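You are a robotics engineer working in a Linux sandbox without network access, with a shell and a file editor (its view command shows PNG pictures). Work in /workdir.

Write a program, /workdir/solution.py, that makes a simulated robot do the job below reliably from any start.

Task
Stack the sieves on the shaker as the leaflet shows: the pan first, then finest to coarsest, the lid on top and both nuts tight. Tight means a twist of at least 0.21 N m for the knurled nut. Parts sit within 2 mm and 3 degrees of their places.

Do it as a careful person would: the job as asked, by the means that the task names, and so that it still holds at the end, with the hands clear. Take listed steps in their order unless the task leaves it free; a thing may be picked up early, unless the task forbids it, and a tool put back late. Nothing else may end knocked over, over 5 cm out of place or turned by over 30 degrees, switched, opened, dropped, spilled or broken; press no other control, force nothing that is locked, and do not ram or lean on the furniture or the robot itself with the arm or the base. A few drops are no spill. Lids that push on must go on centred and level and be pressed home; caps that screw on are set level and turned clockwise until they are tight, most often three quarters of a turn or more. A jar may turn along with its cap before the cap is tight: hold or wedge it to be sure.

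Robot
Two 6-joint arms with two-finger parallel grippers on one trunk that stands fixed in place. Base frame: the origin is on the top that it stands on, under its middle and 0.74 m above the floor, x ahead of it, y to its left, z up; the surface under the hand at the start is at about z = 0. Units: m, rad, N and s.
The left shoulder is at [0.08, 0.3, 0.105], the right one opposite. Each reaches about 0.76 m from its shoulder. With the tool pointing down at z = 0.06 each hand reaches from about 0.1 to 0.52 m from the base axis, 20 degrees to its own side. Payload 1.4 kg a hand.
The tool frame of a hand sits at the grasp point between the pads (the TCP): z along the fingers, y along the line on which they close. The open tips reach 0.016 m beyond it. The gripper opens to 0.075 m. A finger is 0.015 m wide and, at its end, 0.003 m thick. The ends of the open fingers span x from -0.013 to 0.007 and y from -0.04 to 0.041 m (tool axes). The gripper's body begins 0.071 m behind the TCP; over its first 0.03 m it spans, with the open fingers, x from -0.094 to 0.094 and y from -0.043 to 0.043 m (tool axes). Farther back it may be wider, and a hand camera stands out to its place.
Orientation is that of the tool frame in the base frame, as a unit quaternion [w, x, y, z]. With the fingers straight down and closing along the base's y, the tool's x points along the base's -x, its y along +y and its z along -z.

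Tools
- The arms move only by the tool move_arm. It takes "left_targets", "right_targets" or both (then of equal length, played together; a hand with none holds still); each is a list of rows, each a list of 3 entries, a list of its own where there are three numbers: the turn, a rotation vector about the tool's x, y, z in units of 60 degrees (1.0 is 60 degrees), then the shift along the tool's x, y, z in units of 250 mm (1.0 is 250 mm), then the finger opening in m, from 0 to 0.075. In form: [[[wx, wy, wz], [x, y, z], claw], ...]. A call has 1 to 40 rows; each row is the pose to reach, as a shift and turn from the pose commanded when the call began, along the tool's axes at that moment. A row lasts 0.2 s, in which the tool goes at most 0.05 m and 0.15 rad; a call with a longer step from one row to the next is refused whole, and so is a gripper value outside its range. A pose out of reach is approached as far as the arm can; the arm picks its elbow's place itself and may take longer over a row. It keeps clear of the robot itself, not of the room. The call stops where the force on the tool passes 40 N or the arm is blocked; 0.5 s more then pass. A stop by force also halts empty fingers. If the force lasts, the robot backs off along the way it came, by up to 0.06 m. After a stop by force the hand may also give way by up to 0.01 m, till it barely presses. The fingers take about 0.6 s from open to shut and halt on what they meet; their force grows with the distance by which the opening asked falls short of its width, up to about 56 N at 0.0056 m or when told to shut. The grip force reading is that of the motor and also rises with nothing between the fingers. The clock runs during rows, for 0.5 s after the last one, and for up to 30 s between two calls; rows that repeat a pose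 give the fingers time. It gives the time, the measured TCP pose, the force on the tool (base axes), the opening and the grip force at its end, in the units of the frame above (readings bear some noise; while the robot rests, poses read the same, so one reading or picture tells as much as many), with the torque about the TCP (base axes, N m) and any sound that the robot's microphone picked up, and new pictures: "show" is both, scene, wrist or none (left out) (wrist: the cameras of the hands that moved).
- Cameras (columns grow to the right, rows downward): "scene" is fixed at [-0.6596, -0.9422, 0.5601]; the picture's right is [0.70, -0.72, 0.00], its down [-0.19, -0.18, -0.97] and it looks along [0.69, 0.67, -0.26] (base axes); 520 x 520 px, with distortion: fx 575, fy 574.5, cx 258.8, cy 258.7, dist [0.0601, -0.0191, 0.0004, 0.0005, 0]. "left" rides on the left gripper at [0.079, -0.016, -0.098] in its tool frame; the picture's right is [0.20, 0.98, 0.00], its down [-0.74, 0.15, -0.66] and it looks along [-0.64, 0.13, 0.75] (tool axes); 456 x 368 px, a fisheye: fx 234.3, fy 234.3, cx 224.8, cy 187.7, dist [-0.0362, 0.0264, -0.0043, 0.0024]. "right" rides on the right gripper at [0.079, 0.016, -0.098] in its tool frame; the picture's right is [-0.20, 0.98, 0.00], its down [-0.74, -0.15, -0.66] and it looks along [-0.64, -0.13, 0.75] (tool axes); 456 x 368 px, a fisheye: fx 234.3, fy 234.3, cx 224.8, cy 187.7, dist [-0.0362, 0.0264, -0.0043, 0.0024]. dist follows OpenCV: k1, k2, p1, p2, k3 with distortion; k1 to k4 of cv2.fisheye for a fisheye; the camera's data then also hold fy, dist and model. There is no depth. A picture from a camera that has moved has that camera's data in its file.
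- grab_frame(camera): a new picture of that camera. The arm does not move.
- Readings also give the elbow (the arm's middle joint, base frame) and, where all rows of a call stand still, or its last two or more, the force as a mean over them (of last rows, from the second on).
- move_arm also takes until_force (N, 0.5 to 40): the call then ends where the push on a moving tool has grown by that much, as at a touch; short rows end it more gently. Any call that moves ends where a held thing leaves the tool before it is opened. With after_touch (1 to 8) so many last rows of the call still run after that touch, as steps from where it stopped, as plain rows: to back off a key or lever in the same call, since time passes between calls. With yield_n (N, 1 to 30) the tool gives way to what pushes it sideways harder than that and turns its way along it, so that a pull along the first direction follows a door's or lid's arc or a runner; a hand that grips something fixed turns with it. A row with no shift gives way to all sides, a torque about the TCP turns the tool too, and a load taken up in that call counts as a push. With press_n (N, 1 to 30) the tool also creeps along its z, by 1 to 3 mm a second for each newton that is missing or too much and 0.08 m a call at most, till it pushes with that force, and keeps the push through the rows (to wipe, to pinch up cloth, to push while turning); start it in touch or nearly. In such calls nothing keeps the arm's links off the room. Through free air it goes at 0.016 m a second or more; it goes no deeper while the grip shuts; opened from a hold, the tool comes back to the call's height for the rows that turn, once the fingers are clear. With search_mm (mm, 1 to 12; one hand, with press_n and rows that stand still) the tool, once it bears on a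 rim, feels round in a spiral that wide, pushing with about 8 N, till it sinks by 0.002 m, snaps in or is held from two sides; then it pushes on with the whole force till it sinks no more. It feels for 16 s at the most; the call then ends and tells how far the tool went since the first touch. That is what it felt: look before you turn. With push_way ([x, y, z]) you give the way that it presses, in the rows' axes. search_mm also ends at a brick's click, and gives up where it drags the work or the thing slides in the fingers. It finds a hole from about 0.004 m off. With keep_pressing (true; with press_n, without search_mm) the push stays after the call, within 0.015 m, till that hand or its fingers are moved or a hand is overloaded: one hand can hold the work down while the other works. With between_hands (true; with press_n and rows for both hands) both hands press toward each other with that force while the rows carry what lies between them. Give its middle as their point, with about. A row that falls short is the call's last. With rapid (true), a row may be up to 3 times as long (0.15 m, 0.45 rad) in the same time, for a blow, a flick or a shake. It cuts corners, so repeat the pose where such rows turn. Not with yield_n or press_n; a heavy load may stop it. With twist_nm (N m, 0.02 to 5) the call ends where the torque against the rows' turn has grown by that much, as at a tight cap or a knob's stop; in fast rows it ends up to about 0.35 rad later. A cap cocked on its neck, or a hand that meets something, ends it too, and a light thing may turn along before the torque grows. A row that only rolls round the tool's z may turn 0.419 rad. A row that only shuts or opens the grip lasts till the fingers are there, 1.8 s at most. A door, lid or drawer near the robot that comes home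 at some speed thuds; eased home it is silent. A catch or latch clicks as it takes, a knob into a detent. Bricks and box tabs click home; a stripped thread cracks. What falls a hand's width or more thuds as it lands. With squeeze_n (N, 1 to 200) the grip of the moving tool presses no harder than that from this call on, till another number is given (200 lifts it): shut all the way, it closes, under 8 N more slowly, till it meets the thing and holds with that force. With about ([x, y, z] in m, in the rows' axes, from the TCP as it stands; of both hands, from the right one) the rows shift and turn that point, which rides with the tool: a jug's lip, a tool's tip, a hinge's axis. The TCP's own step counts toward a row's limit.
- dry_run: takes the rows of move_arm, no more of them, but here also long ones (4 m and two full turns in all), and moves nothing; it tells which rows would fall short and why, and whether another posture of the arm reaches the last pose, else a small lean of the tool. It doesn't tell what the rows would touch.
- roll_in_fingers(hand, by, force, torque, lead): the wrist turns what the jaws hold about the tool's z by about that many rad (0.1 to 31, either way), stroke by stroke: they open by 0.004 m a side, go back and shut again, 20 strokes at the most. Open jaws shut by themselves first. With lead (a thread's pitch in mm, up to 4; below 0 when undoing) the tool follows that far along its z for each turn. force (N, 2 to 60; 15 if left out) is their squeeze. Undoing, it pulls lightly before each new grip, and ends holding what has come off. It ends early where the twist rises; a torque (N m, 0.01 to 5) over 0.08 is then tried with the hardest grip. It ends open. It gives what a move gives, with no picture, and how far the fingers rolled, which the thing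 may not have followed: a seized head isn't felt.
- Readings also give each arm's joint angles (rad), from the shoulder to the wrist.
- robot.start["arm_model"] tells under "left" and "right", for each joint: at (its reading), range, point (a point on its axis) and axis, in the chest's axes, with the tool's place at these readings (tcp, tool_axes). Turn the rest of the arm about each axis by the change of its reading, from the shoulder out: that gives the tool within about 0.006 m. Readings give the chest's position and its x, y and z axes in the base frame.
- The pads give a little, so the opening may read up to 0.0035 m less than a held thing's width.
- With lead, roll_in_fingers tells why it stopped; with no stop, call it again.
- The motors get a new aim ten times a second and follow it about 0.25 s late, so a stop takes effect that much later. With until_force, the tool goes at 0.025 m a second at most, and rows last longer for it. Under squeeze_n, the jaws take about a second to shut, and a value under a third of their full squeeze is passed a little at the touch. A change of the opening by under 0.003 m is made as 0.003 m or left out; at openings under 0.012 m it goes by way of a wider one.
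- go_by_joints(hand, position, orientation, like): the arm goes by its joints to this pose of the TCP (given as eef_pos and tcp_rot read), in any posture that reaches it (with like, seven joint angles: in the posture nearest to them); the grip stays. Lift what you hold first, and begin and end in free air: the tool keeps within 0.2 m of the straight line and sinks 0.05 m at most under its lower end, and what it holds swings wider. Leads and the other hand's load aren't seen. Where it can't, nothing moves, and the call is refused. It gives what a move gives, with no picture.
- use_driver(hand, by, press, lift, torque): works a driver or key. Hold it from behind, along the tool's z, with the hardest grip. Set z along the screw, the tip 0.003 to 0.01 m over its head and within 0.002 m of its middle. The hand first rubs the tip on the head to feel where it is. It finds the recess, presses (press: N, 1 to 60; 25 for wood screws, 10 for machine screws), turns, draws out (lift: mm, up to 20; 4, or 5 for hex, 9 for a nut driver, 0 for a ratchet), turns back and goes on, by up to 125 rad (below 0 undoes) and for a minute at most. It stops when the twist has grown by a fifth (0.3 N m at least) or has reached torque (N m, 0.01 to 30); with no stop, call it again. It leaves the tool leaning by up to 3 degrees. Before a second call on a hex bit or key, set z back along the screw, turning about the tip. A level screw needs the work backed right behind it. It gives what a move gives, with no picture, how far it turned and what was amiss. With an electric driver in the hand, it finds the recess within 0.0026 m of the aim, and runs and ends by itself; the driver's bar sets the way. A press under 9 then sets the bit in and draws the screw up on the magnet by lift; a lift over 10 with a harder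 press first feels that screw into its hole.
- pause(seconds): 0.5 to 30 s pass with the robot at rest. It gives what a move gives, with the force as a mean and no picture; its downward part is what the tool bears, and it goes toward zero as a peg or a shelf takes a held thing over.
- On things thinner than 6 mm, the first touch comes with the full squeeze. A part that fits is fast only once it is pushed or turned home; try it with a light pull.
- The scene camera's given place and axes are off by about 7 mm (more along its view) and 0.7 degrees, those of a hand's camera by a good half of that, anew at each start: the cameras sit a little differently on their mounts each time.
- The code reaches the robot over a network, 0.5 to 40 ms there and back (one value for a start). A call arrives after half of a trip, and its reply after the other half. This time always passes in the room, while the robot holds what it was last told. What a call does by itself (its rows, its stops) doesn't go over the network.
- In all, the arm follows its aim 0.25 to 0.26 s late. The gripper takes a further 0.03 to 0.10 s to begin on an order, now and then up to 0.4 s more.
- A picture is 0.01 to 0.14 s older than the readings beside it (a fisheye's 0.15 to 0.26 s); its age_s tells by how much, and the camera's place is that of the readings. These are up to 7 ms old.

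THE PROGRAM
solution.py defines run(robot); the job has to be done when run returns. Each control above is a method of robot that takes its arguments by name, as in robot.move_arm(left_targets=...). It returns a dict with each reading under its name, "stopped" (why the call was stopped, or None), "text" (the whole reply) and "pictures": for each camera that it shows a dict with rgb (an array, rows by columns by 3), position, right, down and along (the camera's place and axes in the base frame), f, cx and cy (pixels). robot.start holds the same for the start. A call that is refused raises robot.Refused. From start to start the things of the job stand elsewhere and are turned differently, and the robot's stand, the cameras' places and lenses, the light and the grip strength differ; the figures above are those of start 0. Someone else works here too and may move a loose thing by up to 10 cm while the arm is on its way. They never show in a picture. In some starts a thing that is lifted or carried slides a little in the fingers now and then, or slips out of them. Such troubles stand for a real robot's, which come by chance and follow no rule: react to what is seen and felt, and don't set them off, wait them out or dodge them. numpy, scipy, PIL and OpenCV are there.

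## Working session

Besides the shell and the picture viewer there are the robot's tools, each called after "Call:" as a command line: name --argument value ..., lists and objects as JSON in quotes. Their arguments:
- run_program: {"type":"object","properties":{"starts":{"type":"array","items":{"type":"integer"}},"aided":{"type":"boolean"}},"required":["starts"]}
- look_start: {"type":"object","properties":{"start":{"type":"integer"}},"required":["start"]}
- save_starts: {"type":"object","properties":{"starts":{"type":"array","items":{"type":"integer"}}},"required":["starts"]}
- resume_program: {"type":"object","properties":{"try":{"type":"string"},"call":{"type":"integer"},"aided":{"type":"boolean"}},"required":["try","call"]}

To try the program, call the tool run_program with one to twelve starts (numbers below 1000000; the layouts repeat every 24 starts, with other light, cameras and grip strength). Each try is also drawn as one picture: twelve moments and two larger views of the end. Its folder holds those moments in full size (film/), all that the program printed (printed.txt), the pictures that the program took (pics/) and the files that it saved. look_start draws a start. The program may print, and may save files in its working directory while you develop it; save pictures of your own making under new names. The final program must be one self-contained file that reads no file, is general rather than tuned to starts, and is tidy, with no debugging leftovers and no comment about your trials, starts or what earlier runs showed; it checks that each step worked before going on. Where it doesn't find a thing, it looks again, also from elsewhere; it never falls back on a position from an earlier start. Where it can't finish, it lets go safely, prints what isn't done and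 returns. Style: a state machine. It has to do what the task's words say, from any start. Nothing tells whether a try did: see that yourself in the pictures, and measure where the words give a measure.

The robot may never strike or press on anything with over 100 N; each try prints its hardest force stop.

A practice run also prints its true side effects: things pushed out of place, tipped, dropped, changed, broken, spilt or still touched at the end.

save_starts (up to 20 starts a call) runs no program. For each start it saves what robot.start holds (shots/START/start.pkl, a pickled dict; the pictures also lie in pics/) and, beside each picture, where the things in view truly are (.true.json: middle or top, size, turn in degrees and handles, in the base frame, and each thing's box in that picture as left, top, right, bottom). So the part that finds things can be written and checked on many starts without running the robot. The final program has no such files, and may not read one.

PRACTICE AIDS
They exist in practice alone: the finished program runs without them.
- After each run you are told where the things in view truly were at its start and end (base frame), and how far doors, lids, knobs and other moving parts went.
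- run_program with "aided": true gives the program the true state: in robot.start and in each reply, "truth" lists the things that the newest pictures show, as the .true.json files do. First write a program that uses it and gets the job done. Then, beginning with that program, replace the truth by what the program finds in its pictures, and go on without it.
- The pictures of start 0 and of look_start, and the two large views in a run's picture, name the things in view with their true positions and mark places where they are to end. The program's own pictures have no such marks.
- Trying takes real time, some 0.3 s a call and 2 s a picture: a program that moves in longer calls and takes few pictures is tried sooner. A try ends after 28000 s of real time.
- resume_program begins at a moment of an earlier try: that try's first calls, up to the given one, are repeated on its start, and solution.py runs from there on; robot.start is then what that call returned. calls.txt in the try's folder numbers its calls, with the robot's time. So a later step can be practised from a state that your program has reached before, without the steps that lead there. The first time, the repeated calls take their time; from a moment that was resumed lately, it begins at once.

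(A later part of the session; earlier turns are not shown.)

View /workdir/view/c.png

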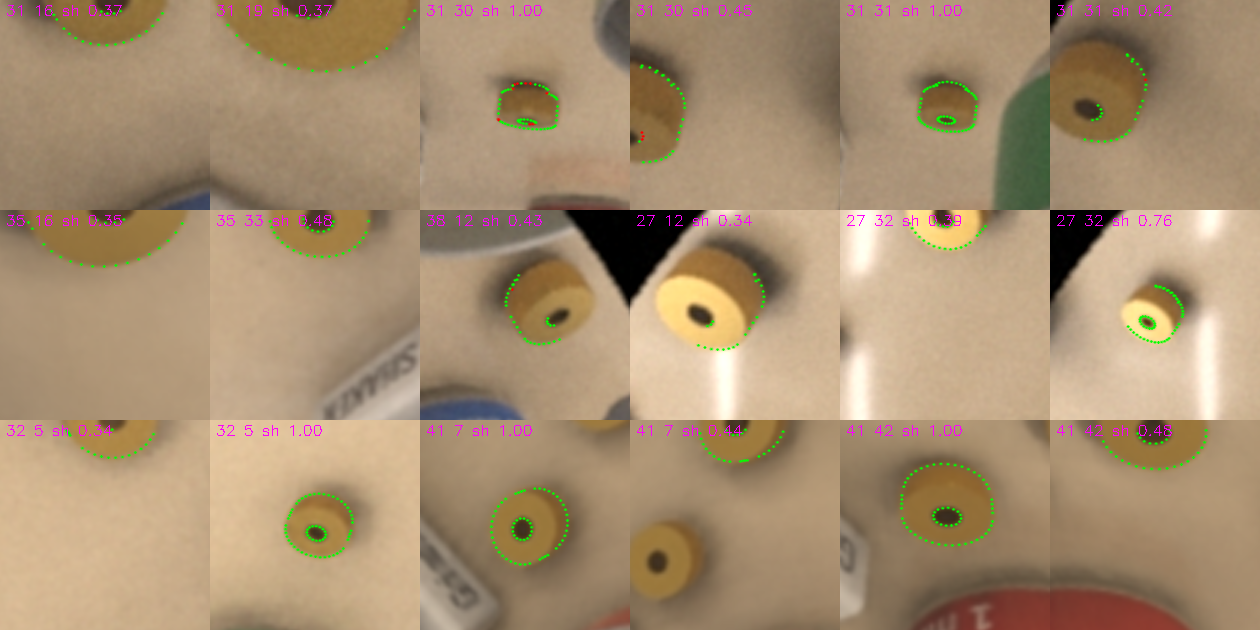

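```bash
cd /workdir; wc -l dev/src/*; cat dev/make.sh; cat /tmp/ed.py; cat dev/src/10_geometry.py dev/src/20_world.py
```

```text
   190 dev/src/10_geometry.py
   138 dev/src/20_world.py
   173 dev/src/30_models.py
   202 dev/src/32_view.py
   161 dev/src/40_space.py
   299 dev/src/45_eyes.py
   181 dev/src/50_arm.py
   181 dev/src/60_plans.py
   540 dev/src/70_job.py
  2065 total
#!/bin/sh
# make.sh [extra files]: concatenate the modules into solution.py
cd /workdir; cat dev/src/*.py "$@" > solution.py; python -m py_compile solution.py && wc -l solution.py
def sub(path, old, new, count=1):
    s=open(path).read(); assert s.count(old)>=1,(path,old[:60]); assert count!=1 or s.count(old)==1,(path,old[:60],s.count(old))
    open(path,'w').write(s.replace(old,new))
g,w,m,v,sp,e,a,p,j=[f'/workdir/dev/src/{n}.py' for n in '10_geometry 20_world 30_models 32_view 40_space 45_eyes 50_arm 60_plans 70_job'.split()]
"""Stack the test sieves on their shaker, put the lid on and tighten both nuts.

The hand cameras fit edge models of the things; one Kalman filter keeps their
poses together with the errors of both arms. A state machine (class Job) finds,
takes, carries and seats one part after the other and checks every step.
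"""
from contextlib import suppress
from dataclasses import dataclass
from functools import cached_property

import cv2
import numpy as np
from scipy.spatial.transform import Rotation

# ------------------------------------------------------------------ the things (m)

RINGS = ['pan', 'blue sieve', 'green sieve', 'yellow sieve', 'red sieve', 'black sieve']
NUTS = ['first nut', 'second nut']
PARTS = RINGS + ['lid'] + NUTS
UNNAMED = [f'ring {k + 1}' for k in range(len(RINGS))]  # rings whose colour has not been seen yet

RING_R, RING_H, RING_SKIRT = 0.0519, 0.034, 0.008
LID_R, LID_SKIRT, LID_TOP, KNOB_R, KNOB_TOP = 0.054, 0.006, 0.014, 0.0127, 0.038
BUSH_R, BUSH_TOP = 0.0118, 0.022
NUT_R, NUT_H, COLLAR_R, COLLAR_H = 0.0135, 0.015, 0.008, 0.005
PLATE_X, PLATE_Y, PLATE_FOOT, PLATE_TOP = 0.0608, 0.084, 0.0344, 0.045
PAN_SEAT, RING_PITCH, LID_SEAT = 0.047, 0.026, 0.205
ROD_Y, ROD_R, ROD_TOP = 0.070, 0.0037, 0.2496
THREAD_START, THREAD_PITCH = 0.2345, 0.00125  # the first is the height of a nut's underside where the thread takes it

# ------------------------------------------------------------------ poses

X, Y, Z = 0, 1, 2
UP = np.array([0.0, 0.0, 1.0])


def turn(axis, angle):
    """Rotation(s) about a coordinate axis as 4x4 matrices."""
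    angle = np.asarray(angle, float)
    i, j = (axis + 1) % 3, (axis + 2) % 3
    pose = np.tile(np.eye(4), angle.shape + (1, 1))
    pose[..., i, i] = pose[..., j, j] = np.cos(angle)
    pose[..., j, i] = np.sin(angle)
    pose[..., i, j] = -np.sin(angle)
    return pose


def shift(offset):
    offset = np.asarray(offset, float)
    pose = np.tile(np.eye(4), offset.shape[:-1] + (1, 1))
    pose[..., :3, 3] = offset
    return pose


def rise(height):
    return shift(UP * height)


def inverse(pose):
    return np.linalg.inv(pose)


def carry(pose, points):
    """Points (n, 3) as seen from the parent frame of the pose(s)."""
    return np.asarray(points, float) @ pose[..., :3, :3].swapaxes(-1, -2) + pose[..., None, :3, 3]


def upright(six):
    """Pose(s) from x, y, z, the lean about x and y, and the yaw."""
    six = np.asarray(six, float)
    return shift(six[..., :3]) @ turn(X, six[..., 3]) @ turn(Y, six[..., 4]) @ turn(Z, six[..., 5])


def nudge(pose, step):
    """The pose shifted by step[:3] and turned about its own origin by step[3:], in parent axes."""
    moved = shift(pose[:3, 3] + step[:3])
    moved[:3, :3] = Rotation.from_rotvec(step[3:]).as_matrix() @ pose[:3, :3]
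    return moved


def step_between(start, end):
    """The step(s) for which nudge(start, step) is end."""
    spin = Rotation.from_matrix(end[..., :3, :3] @ start[..., :3, :3].swapaxes(-1, -2))
    return np.concatenate([end[..., :3, 3] - start[..., :3, 3], spin.as_rotvec()], -1)


def blend(start, end, count):
    step = step_between(start, end)
    return np.array([nudge(start, step * k / count) for k in range(count + 1)])


def lean_of(pose):
    return np.arccos(np.clip(pose[2, 2], -1, 1))


def yaw_of(pose):
    return np.arctan2(pose[1, 0], pose[0, 0])


def wrap(angle, period=2 * np.pi):
    return (angle + period / 2) % period - period / 2


def grid(*axes):
    return np.stack(np.meshgrid(*axes, indexing='ij'), -1).reshape(-1, len(axes))


def length(vectors):
    return np.linalg.norm(vectors, axis=-1)


# ------------------------------------------------------------------ the arms

SIDES = {'left': 1, 'right': -1}
DOWN = np.diag([-1.0, 1.0, -1.0, 1.0])
UPPER_ARM, FOREARM, WRIST_DROP, SHOULDER_OUT = 0.264, (0.245, 0.060), 0.074, 0.02
WRIST_IN_TOOL = np.array([-0.044, 0.0, -0.1663])
PAD = np.array([0.0, 0.0, 0.008])  # where the fingers bear, in the tool frame
JOINT_LOW = np.array([-2.58, -1.535, 0.035, -1.535, -1.535, -2.059])
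JOINT_HIGH = np.array([2.58, 2.059, 3.054, 1.535, 1.535, 2.059])


def other(side):
    return 'left' if side == 'right' else 'right'


def arm_base(side):
    return np.array([0.06, 0.3 * SIDES[side], 0.105])


def bearing(side, point):
    """Direction of a point from the arm's base."""
    base = arm_base(side)
    return np.arctan2(point[..., 1] - base[1], point[..., 0] - base[0])


def camera_mount(side):
    sign = SIDES[side]
    return shift([0.0785, -0.016 * sign, -0.0984]) @ turn(Z, 2.9383 * sign) @ turn(Y, 0.7163) @ turn(Z, -np.pi / 2)


def link_frames(side, q):
    """Frames of the upper arm, forearm, wrist link and tool at joint angles q."""
    upper = shift(arm_base(side)) @ turn(Z, q[..., 0]) @ shift([SHOULDER_OUT, 0, 0]) @ turn(Y, q[..., 1])
    fore = upper @ rise(UPPER_ARM) @ turn(Y, q[..., 2] - np.pi / 2)
    wrist = fore @ shift([FOREARM[0], 0, FOREARM[1]]) @ turn(Y, q[..., 3] - np.pi / 2)
    tool = wrist @ rise(-WRIST_DROP) @ turn(X, q[..., 4]) @ turn(Z, q[..., 5]) @ DOWN @ shift(-WRIST_IN_TOOL)
    return upper, fore, wrist, tool


def forward(side, q):
    return link_frames(side, q)[-1]


def backward(side, tool):
    """Joint angles for tool pose(s); NaN where the arm is too short."""
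    centre = carry(tool, [WRIST_IN_TOOL])[..., 0, :] - arm_base(side)
    swing = np.arctan2(centre[..., 1], centre[..., 0])
    hand = turn(Z, -swing) @ tool @ DOWN
    pitch = np.arctan2(hand[..., 0, 2], hand[..., 2, 2])
    out = length(centre[..., :2]) - SHOULDER_OUT + WRIST_DROP * np.sin(pitch)
    high = centre[..., 2] + WRIST_DROP * np.cos(pitch)
    fore = np.hypot(*FOREARM)
    cosine = (out ** 2 + high ** 2 - UPPER_ARM ** 2 - fore ** 2) / (2 * UPPER_ARM * fore)
    bend = np.arccos(np.where(np.abs(cosine) <= 1, cosine, np.nan))
    shoulder = np.arctan2(out, high) - np.arctan2(fore * np.sin(bend), UPPER_ARM + fore * cosine)
    elbow = bend + np.arctan2(FOREARM[1], FOREARM[0])
    return np.stack([swing, shoulder, elbow, pitch + np.pi - shoulder - elbow,
                     np.arcsin(np.clip(-hand[..., 1, 2], -1, 1)),
                     np.arctan2(hand[..., 1, 0], hand[..., 1, 1])], -1)


def joint_room(q):
    """How far the joints are from their limits; a stretched elbow counts as a limit."""
    room = np.minimum(q - JOINT_LOW, JOINT_HIGH - q).min(-1)
    return np.nan_to_num(np.minimum(room, (q[..., 2] - 0.45) / 2), nan=-1.0)


def stance_pose(stance):
    """Tool pose(s) from x, y, z, the heading and the tilt of the fingers out of the vertical."""
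    stance = np.asarray(stance, float)
    return shift(stance[..., :3]) @ turn(Z, stance[..., 3]) @ turn(Y, -stance[..., 4]) @ DOWN


def stance_of(tool):
    heading = np.arctan2(-tool[0, 1], tool[1, 1])
    ahead = tool[0, 2] * np.cos(heading) + tool[1, 2] * np.sin(heading)
    return np.r_[tool[:3, 3], heading, np.arctan2(ahead, -tool[2, 2])]


# ------------------------------------------------------------------ what is known

WANDER = np.radians([0.2, 0.2, 0.25, 0.3, 0.3, 0.3])  # the share of the joint errors that changes with posture


class World:
    """Kalman filter over the errors of the arms and cameras and the poses of the things."""

    def __init__(self, joints):
        spreads = {}
        for side in SIDES:
            spreads[side, 'zero'] = np.radians([1.0, 1.0, 1.2, 2.5, 2.0, 2.5])
            spreads[side, 'wander'] = WANDER
            spreads[side, 'base'] = [0.006, 0.006, 0.002]
            spreads[side, 'mount'] = [0.004] * 3 + [0.008] * 3
        for name in PARTS + UNNAMED + ['shaker']:
            spreads[name] = [0.0] * 6
        ends = np.cumsum([len(s) for s in spreads.values()])
        self.slot = {key: slice(end - len(s), end) for (key, s), end in zip(spreads.items(), ends)}
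        self.mean = np.zeros(ends[-1])
        self.cov = np.diag(np.concatenate(list(spreads.values())) ** 2)
        self.joints = dict(joints)
        self.known = set()
        self.attitude = {}  # name: the rotation from which its small angles in the state count
        self.holder = {}  # name: (side, frame in the tool in which its pose is kept)
        self.sites = []  # where things have been seen to stand

    def part(self, key, state=None):
        return (self.mean if state is None else state)[..., self.slot[key]]

    def joint_error(self, side, state=None):
        return self.part((side, 'zero'), state) + self.part((side, 'wander'), state)

    def tool(self, side, state=None):
        return shift(self.part((side, 'base'), state)) @ forward(side, self.joints[side] + self.joint_error(side, state))

    def joints_for(self, side, tools):
        """The readings at which the tool truly is at these poses."""
        return backward(side, shift(-self.part((side, 'base'))) @ tools) - self.joint_error(side)

    def mount(self, side, state=None):
        return camera_mount(side) @ upright(self.part((side, 'mount'), state))

    def camera(self, side, state=None):
        return self.tool(side, state) @ self.mount(side, state)

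    def pose(self, name, state=None):
        if name in self.holder:
            return self.tool(self.holder[name][0], state) @ self.in_tool(name, state)
        return upright(self.part(name, state)) @ self.attitude[name]

    def in_tool(self, name, state=None):
        return self.holder[name][1] @ upright(self.part(name, state)) @ self.attitude[name]

    def standing(self, but=()):
        return {name: self.pose(name) for name in sorted(self.known) if name not in self.holder and name not in but}

    def linearise(self, pose_at):
        """A pose that depends on the state, and its derivative by the state."""
        poses = pose_at(self.mean + 1e-6 * np.eye(len(self.mean) + 1, len(self.mean), -1))
        return poses[0], step_between(poses[0], poses[1:]).T / 1e-6

    def expect(self, pose_at):
        pose, slope = self.linearise(pose_at)
        return pose, slope @ self.cov @ slope.T

    def observe(self, pose_at, measured, weight):
        """Take in a measured pose with the information matrix weight."""
        prior = self.mean.copy()
        for _ in range(3):
            pose, slope = self.linearise(pose_at)
            gain = self.cov @ slope.T @ np.linalg.solve(np.eye(6) + weight @ slope @ self.cov @ slope.T, weight)
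            self.mean = prior + gain @ (step_between(pose, measured) + slope @ (self.mean - prior))
        self.cov -= gain @ slope @ self.cov
        self.cov = (self.cov + self.cov.T) / 2

    def arm_moved(self, side, joints):
        distance = length(joints - self.joints[side])
        self.joints[side] = joints
        if distance > 0.003:
            keep, slot = np.exp(-0.04 - distance / 0.8), self.slot[side, 'wander']
            self.mean[slot] *= keep
            self.cov[slot] *= keep
            self.cov[:, slot] *= keep
            self.loosen((side, 'wander'), WANDER * np.sqrt(1 - keep ** 2))

    def loosen(self, key, spread):
        """Allow for a change by this much; that of a held thing is given in the tool's axes."""
        axes = np.kron(np.eye(2), self.holder[key][1][:3, :3]) if key in self.holder else np.eye(len(spread))
        self.cov[self.slot[key], self.slot[key]] += axes.T @ np.diag(np.square(spread)) @ axes

    def put(self, name, pose, spread):
        """Start afresh on a thing that stands at this pose."""
        self.derive(name, lambda state: np.tile(pose, (len(state), 1, 1)), spread)

    def derive(self, name, pose_at, spread, holder=None):
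        """Set a thing's pose (in its holder's frame) to a function of the state."""
        slot = self.slot[name]
        pose, slope = self.linearise(pose_at)
        change = np.eye(len(self.mean))
        change[slot] = slope
        self.cov = change @ self.cov @ change.T
        self.mean[slot] = *pose[:3, 3], 0, 0, 0
        self.attitude[name] = shift(-pose[:3, 3]) @ pose
        self.known.add(name)
        self.holder.pop(name, None)
        if holder:
            self.holder[name] = holder
        self.loosen(name, spread)

    def attach(self, name, side, spread, across):
        """The fingers have shut on a thing and drawn its origin to this y of the tool."""
        frame = inverse(self.tool(side)) @ shift(self.pose(name)[:3, 3])
        self.derive(name, lambda s: inverse(self.tool(side, s) @ frame) @ self.pose(name, s), spread, (side, frame))
        pinched = self.in_tool(name)
        pinched[Y, 3] = across
        self.observe(lambda state: self.in_tool(name, state), pinched, np.diag([0, 0.0004 ** -2, 0, 0, 0, 0]))

    def allow_slide(self, name):
        """A held thing may sink between the pads and pivot about them."""
        into = inverse(self.holder[name][1])
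        pivot = np.r_[np.cross(into[:3, Y], self.part(name)[:3] - carry(into, [PAD])[0]), into[:3, Y]]
        ways = np.array([0.003 * np.r_[UP, 0, 0, 0], 0.06 * pivot])
        self.cov[self.slot[name], self.slot[name]] += ways.T @ ways
        self.loosen(name, [0.0002, 0.0001, 0.0002, 0.004, 0, 0.004])

    def detach(self, name, spread):
        self.derive(name, lambda state: self.pose(name, state), spread)

    def rename(self, old, new):
        self.derive(new, lambda state: self.pose(old, state), [0] * 6)
        self.forget(old)

    def forget(self, name):
        self.holder.pop(name, None)
        self.known.discard(name)
```

```bash
cd /workdir; cat dev/src/45_eyes.py
```

```text
# ------------------------------------------------------------------ finding and following the things

TABLE_COLOUR = np.array([180.0, 155.0, 125.0])
GREY = np.array([0.13, 0.14])  # red minus green and green minus blue of a grey thing, as shares of its brightness
BAND_HUE = {'blue sieve': -2.06, 'green sieve': 2.55, 'yellow sieve': 1.32, 'red sieve': 0.0}
KINDS = {'shaker': ['shaker'], 'lid': ['lid'], 'ring': RINGS + UNNAMED, NUTS[0]: NUTS}
# How far the pose of a thing may be from a guess at it: if it stands on the table, if it is a fallen nut, or another fallen part.
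STANDING, ROLLED, TUMBLED = (0.03, 0.03, 0.0003, 0.003, 0.003, 0.1), (0.03, 0.03, 0.0005, 0.05, 0.05, 0.2), (0.03, 0.03, 0.02, 0.1, 0.1, 0.1)
CIRCLE = turn(Z, np.arange(48) * np.pi / 24)[:, :3, 0]


def footprint(name):
    return {'lid': LID_R, 'shaker': 0.068}.get(name, NUT_R if name in NUTS else RING_R)


def stack_top(name):
    """The height at which a part would rest on the stack."""
    return LID_SEAT + LID_TOP if name in NUTS else LID_SEAT if name == 'lid' else PAN_SEAT + RING_PITCH * RINGS.index(name)


def attitudes(name, steep):
    """The poses in which a fallen part may lie on a level floor; a ring or lid that leans steeply has its foot on the table."""
    leans, step = ((0, 0.73, np.pi / 2, np.pi), 0.4) if name in NUTS else (np.arange(6 if steep else 3) * 0.2, 0.2)
    poses = [turn(Z, way) @ turn(Y, lean) for lean in leans
             for way in np.linspace(0, 2 * np.pi, int(2 * np.pi * np.sin(lean) / step) + 1, endpoint=False)]
    return [rise(-lowest(name, pose)) @ pose for pose in poses]


@dataclass
class Guess:
    score: float
    pose: np.ndarray
    rest: np.ndarray  # the same attitude and height over the origin
    blur: float  # at which it was scored


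def best_apart(guesses, apart, most):
    """The best of the guesses that differ in their place or in the way that their axis points."""
    best = []
    for guess in sorted(guesses, key=lambda entry: -entry.score):
        if all(length(guess.pose[:2, 3] - kept.pose[:2, 3]) > apart or length(guess.pose[:3, Z] - kept.pose[:3, Z]) > 0.35
               for kept in best):
            best.append(guess)
        if len(best) == most:
            break
    return best


def best_yaw(view, into, name, guess):
    """The guessed pose, turned so that the ears of the lid or the corners of the shaker fit."""
    if name not in ('lid', 'shaker'):
        return guess.pose
    tries = []
    for yaw in np.arange(-1.57, 1.57, 0.07) if name == 'lid' else np.arange(-0.3, 0.31, 0.03):
        poses = shift(grid((-0.003, 0, 0.003), (-0.003, 0, 0.003), (0,))) @ guess.pose @ turn(Z, yaw)
        scores = view.match(thing_edges(name, inverse(into @ poses[4])[:3, 3]), into @ poses, guess.blur)
        tries.append((scores.max(), poses[scores.argmax()]))
    return max(tries, key=lambda entry: entry[0])[1]


def is_brass(colours):
    return (colours[..., 1] > 0.16) & (colours[..., 1] < 0.5) & (colours[..., 2] > 0.32) & (colours[..., 0] > 50)


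def white_balance(picture):
    """Gains that give the table its usual colour."""
    pixels = picture['rgb'][:len(picture['rgb']) // 2].reshape(-1, 3).astype(float)
    red, green, blue = pixels.T
    table = pixels[(red > green) & (green > blue) & (blue < 0.9 * red) & (blue > 0.5 * red) & (red > 60)]
    return TABLE_COLOUR / np.median(table, 0) if len(table) > 2000 else np.ones(3)


def levelling_blur(picture):
    """The blur that makes a camera's pictures as soft as those of any other, judged by its strongest edges."""
    grey = picture['rgb'].astype(np.float32).mean(2)
    inside = length(grid(*map(np.arange, grey.shape)) - (picture['cy'], picture['cx'])).reshape(grey.shape) < 0.95 * picture['f']
    fine, coarse = (np.hypot(*np.gradient(cv2.GaussianBlur(grey, (0, 0), blur))) for blur in (0.6, 2.5))
    strong = inside & (coarse > np.percentile(coarse[inside], 98.5))
    ratio = np.median(cv2.dilate(fine, np.ones((3, 3)))[strong] / coarse[strong]) ** 2
    return np.sqrt(np.clip(0.52 - (6.58 - 0.69 * ratio) / (ratio - 1), 0.35 ** 2, 0.72 ** 2))


def ring_name(view, name, pose):
    """Which ring this is, by the colour of its wall; None if that does not show clearly."""
    eye = inverse(pose)[:3, 3]
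    angle, height = grid(np.arctan2(eye[1], eye[0]) + np.linspace(-0.8, 0.8, 33), np.linspace(0.014, 0.028, 5)).T
    wall = view.colours_on(name, pose, np.c_[RING_R * np.cos(angle), RING_R * np.sin(angle), height])
    around = view.colours_on(name, pose, 0.085 * CIRCLE)
    pixels_high = view.focal[0] * 0.024 * (length(eye[:2]) - RING_R) / length(eye - 0.02 * UP) ** 2
    if len(wall) < 60 or len(around) < 10 or pixels_high < 2.5:
        return None
    tint = wall[:, 1:] - GREY
    tint = np.median(tint[np.argsort(-length(tint))[:len(tint) // 3]], 0)
    for candidate, hue in BAND_HUE.items():
        if length(tint) > 0.25 and abs(wrap(np.arctan2(tint[1], tint[0]) - hue)) < 0.3:
            return candidate
    if length(tint) < 0.15 and pixels_high > 5:
        shade, warmth = np.percentile(wall[:, 0], 25) / np.percentile(around[:, 0], 70), np.median(wall[:, 2])
        if shade > 0.6 and warmth > 0.17:
            return 'pan'
        if shade < 0.56 and warmth < 0.155:
            return 'black sieve'
    return None


def is_convincing(view, name, fit):
    if fit is None or fit.score < (0.57 if name in NUTS else 0.7 if name == 'pan' else 0.62) or fit.surprise > 20:
        return False
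    if view.share(name, fit.pose) < (0.3 if name == 'shaker' else 0.5):
        return False
    if name not in NUTS:
        return True
    body, around = view.colours(carry(fit.pose, 0.009 * CIRCLE + 0.013 * UP)), view.colours(fit.middle + 0.028 * CIRCLE)
    return is_brass(body).mean() > (0.2 if fit.score > 0.72 else 0.7) and (np.abs(around[:, 2] - 0.2) < 0.08).mean() > 0.5


class Eyes:
    """Looks with the hand cameras and keeps the world up to date."""

    def __init__(self, robot, world):
        self.robot, self.world = robot, world
        pictures = robot.start['pictures']
        self.levels = {side: (white_balance(pictures[side]), levelling_blur(pictures[side])) for side in SIDES}
        self.mounted = set()  # the cameras whose place on the hand has been measured
        self.lost = set(PARTS + UNNAMED + ['shaker'])  # the things whose place is not known now
        self.fixed = {'shaker'}  # the things that nobody moves
        self.fallen = {}  # the parts that may lie anyhow: where they fell

    def give_up_on(self, name):
        """A part may have fallen or been knocked over. The nuts cannot be told apart."""
        self.lost.add(name)
        self.fixed.discard(name)
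        self.fallen.update(dict.fromkeys(set(NUTS) - self.fixed if name in NUTS else [name], self.world.pose(name)[:2, 3]))

    def look(self, side, gap, wanted=(), picture=None):
        """Follow the things in view and search for those that are gone or wanted; returns the fits by name."""
        world = self.world
        view = View(picture or self.robot.grab_frame(camera=side)['pictures'][side], *self.levels[side])
        if side not in self.mounted and gap > 0.07:
            self.find_fingers(view, side, gap)
        held = [name for name, holder in world.holder.items() if holder[0] == side]
        view.mask_hand(world.mount(side), gap + 0.005 * (gap > 0.01 and bool(held)))
        balls = arm_balls(other(side), world.joints[other(side)])
        view.mask_balls(carry(inverse(world.camera(side)), balls[:, :3]), balls[:, 3])
        lost_before, fits = set(self.lost), {}
        poses = self.place_blockers(view, side)
        telling = {name: view.share(name, pose) ** 2 * footprint(name) / length(pose[:3, 3]) for name, pose in poses.items()}
        for name in sorted(poses, key=lambda n: (n not in held, -telling[n])):
            self.follow(view, side, name, fits)
        sought = (self.lost - lost_before) | (self.lost & set(wanted))
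        for name in sorted(self.fallen):
            if name in sought or name in fits and fits[name].score < (0.75 if name in NUTS else 0.6):
                self.search_fallen(view, side, name, fits)
        for kind, names in KINDS.items():
            if sought & self.lost & set(names):
                self.search(view, side, kind, fits)
        self.name_rings(view, side, fits)
        return fits

    def place_blockers(self, view, side):
        into = inverse(self.world.camera(side))
        view.blockers = {name: into @ self.world.pose(name) for name in sorted(self.world.known - self.lost)}
        return view.blockers

    def is_loose(self, name):
        return name not in self.fixed and name not in self.world.holder

    def seen_from(self, side, name):
        return lambda state: inverse(self.world.camera(side, state)) @ self.world.pose(name, state)

    def take_in(self, name, pose_at, fit):
        """Pass a fit on to the filter; the smaller a thing is, the less its size in the picture tells of its distance."""
        distance, depth_share = length(fit.middle), 0.04 if name in NUTS else 0.006 if name == 'fingers' else 0.003
        lever = np.eye(6)
        lever[:3, 3:] = np.cross(np.eye(3), fit.pose[:3, 3] - fit.middle).T
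        floor = np.diag([(0.0001 + 0.0005 * distance) ** 2] * 3 + [0.005 ** 2] * 3)
        floor[:3, :3] += depth_share ** 2 * np.outer(fit.middle, fit.middle)
        self.world.observe(pose_at, fit.pose, np.linalg.solve(np.eye(6) + fit.weight @ lever @ floor @ lever.T, fit.weight))

    def find_fingers(self, view, side, gap):
        def pose_at(state):
            return inverse(self.world.mount(side, state))

        fit = view.fit('fingers', *self.world.expect(pose_at), finger_edges(gap))
        if fit and fit.score > 0.75:
            self.take_in('fingers', pose_at, fit)
            self.mounted.add(side)

    def follow(self, view, side, name, fits):
        expected, cov = self.world.expect(self.seen_from(side, name))
        size = view.focal[0] * footprint(name) / length(expected[:3, 3])
        share = view.share(name, expected)
        if share < (0.3 if self.is_loose(name) else 0.15) or size < (6 if name in NUTS else 20):
            return
        fit = view.fit(name, expected, cov)
        if fit and fit.score > (0.4 if name in self.world.holder else 0.5) and fit.surprise < 30 and fit.extent > 30:
            self.take_in(name, self.seen_from(side, name), fit)
            fits[name] = fit
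        elif share > 0.55 and self.is_loose(name):
            self.lost.add(name)
        self.place_blockers(view, side)

    def is_free(self, places, kind):
        """Which places lie on the table, away from the robot and from the things whose place is known."""
        x, y = places.T
        free = (x > -0.02) & (x < 0.66) & (np.abs(y) < 0.8)
        taken = [(np.zeros(2), 0.05)] + [(arm_base(side)[:2], 0.045) for side in SIDES]
        taken += [(pose[:2, 3], footprint(name)) for name, pose in self.world.standing(self.lost).items()]
        for centre, radius in taken:
            free &= length(places - centre) > radius + footprint(kind) - 0.012
        return free

    def scan(self, view, side, kind, rest, is_possible):
        """Score a thing that lies in the pose rest, shifted to each possible place in view; returns the good guesses."""
        camera, cov = self.world.expect(lambda state: self.world.camera(side, state))
        into, eye = inverse(camera), camera[:3, 3]
        middle = carry(rest, [(PLATE_TOP if kind == 'shaker' else 0.028 if kind in ['ring'] + RINGS else 0.012) * UP])[0]
        doubt = min(int(np.sqrt(cov[3, 3] + cov[4, 4]) / 0.022), 2) * (kind not in NUTS)
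        guesses = []
        for step, blur, closest, farthest in ((4, 2.5, 0, 6 * footprint(kind)), (2, 1.3, 6 * footprint(kind), 0.6)):
            rays = view.all_rays[::step, ::step].reshape(-1, 3) @ camera[:3, :3].T
            reach = (middle[2] - eye[2]) / np.minimum(rays[:, 2], -1e-6)
            sight = (rays * reach[:, None])[(reach > closest) & (reach <= farthest)]
            sight = sight[is_possible(eye[:2] + sight[:, :2])]
            if kind in NUTS:
                sight = sight[is_brass(view.colours(sight @ camera[:3, :3]))]
            tiles = np.unique((sight[:, :2] / 0.07).round(), axis=0, return_inverse=True)[1].ravel()
            for tile in np.unique(tiles):
                edges = thing_edges(kind, carry(inverse(rest), [middle - sight[tiles == tile].mean(0)])[0])
                edges = edges[length(edges[:, 0, :2]) < 0.056] if kind == 'lid' else edges
                points = np.vstack([sight[tiles == tile] * (1 + 0.045 * k) for k in range(-doubt, doubt + 1)])
                poses = shift(eye + points - middle) @ rest
                scores = view.match(edges[::len(edges) // 50 + 1], into @ poses, blur)
                guesses += [Guess(scores[k], poses[k], rest, blur) for k in np.argsort(-scores)[:12] if scores[k] > 0.3]
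        return guesses

    def examine(self, view, side, name, guess, spread):
        """Fit a thing at a guess; returns the pose at which it would rest there, and the fit if that is convincing."""
        world, into = self.world, inverse(self.world.camera(side))
        start = best_yaw(view, into, name, guess)
        pose = rise(guess.rest[2, 3] - start[2, 3]) @ start
        expected, cov = world.expect(lambda state: inverse(world.camera(side, state)) @ pose)
        axes = np.kron(np.eye(2), into[:3, :3])
        cov += axes @ np.diag(np.square(spread)) @ axes.T
        fit = view.fit(name, into @ start, np.diag([(0.12 * footprint(name)) ** 2] * 3 + [max(0.015, spread[3]) ** 2] * 3))
        fit = fit and view.refine(name, fit.pose, expected, cov)
        return pose, fit if is_convincing(view, name, fit) else None

    def take_up(self, view, side, name, pose, spread, fit):
        self.world.put(name, pose, spread)
        self.take_in(name, self.seen_from(side, name), fit)
        self.world.sites.append(self.world.pose(name)[:2, 3])
        self.lost.discard(name)
        self.place_blockers(view, side)
        return fit

    def search(self, view, side, kind, fits):
        """Take up the things of a kind that stand where nothing was known to be."""
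        guesses = self.scan(view, side, kind, np.eye(4), lambda places: self.is_free(places, kind))
        for guess in best_apart(guesses, 0.8 * footprint(kind), {'ring': 9, 'shaker': 3, 'lid': 3}.get(kind, 6)):
            missing = [name for name in (UNNAMED if kind == 'ring' else KINDS[kind]) if name in self.lost]
            if not missing or not self.is_free(guess.pose[None, :2, 3], kind)[0]:
                continue
            pose, fit = self.examine(view, side, missing[0], guess, STANDING)
            if not fit and kind == 'ring' and 'pan' not in fits:
                pose, fit = self.examine(view, side, 'pan', guess, STANDING)
            if fit and self.is_free((self.world.camera(side) @ fit.pose)[None, :2, 3], kind)[0]:
                fits[missing[0]] = self.take_up(view, side, missing[0], pose, STANDING, fit)

    def search_fallen(self, view, side, name, fits):
        """Take up a part that has fallen, whether it lies on the table, on another part or on the stack."""
        shaker, spread = self.world.pose('shaker')[:2, 3], ROLLED if name in NUTS else TUMBLED
        floors = [(0, self.fallen[name], 1 if name in NUTS else 0.2), (stack_top(name), shaker, 0.06)]
        floors += [(RING_H - RING_SKIRT / 2, self.fallen[name], 0.15)] * (name in RINGS)
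        guesses = [guess for floor, centre, radius in floors for rest in attitudes(name, steep=floor == 0)
                   for guess in self.scan(view, side, name, rise(floor) @ rest, lambda at: length(at - centre) < radius)]
        others = np.array([pose[:3, 3] for pose in self.world.standing(self.lost | {name}).values()])
        found = []
        for guess in best_apart(guesses, 0.5 * footprint(name), 20):
            pose, fit = self.examine(view, side, name, guess, spread)
            if (fit and (name not in fits or fit.score > fits[name].score + 0.03)
                    and length(others - (self.world.camera(side) @ fit.pose)[:3, 3]).min() > 0.018
                    and (name not in RINGS or ring_name(view, name, fit.pose) in (name, None))):
                found.append((pose, fit))
        if found:
            pose, fit = max(found, key=lambda entry: entry[1].merit)
            fits[name] = self.take_up(view, side, name, pose, spread, fit)

    def name_rings(self, view, side, fits):
        """Name the rings on the table by their colours; the newest sight of a ring counts."""
        for old in [name for name in fits if name in KINDS['ring'] and self.is_loose(name)]:
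            new = ring_name(view, old, view.blockers[old])
            if new and new not in fits and self.is_loose(new):
                self.world.rename(old, new)
                self.lost = self.lost - {new} | {old}
                fits[new] = fits.pop(old)
                self.place_blockers(view, side)
        for name in self.lost & set(UNNAMED):
            self.world.forget(name)
```

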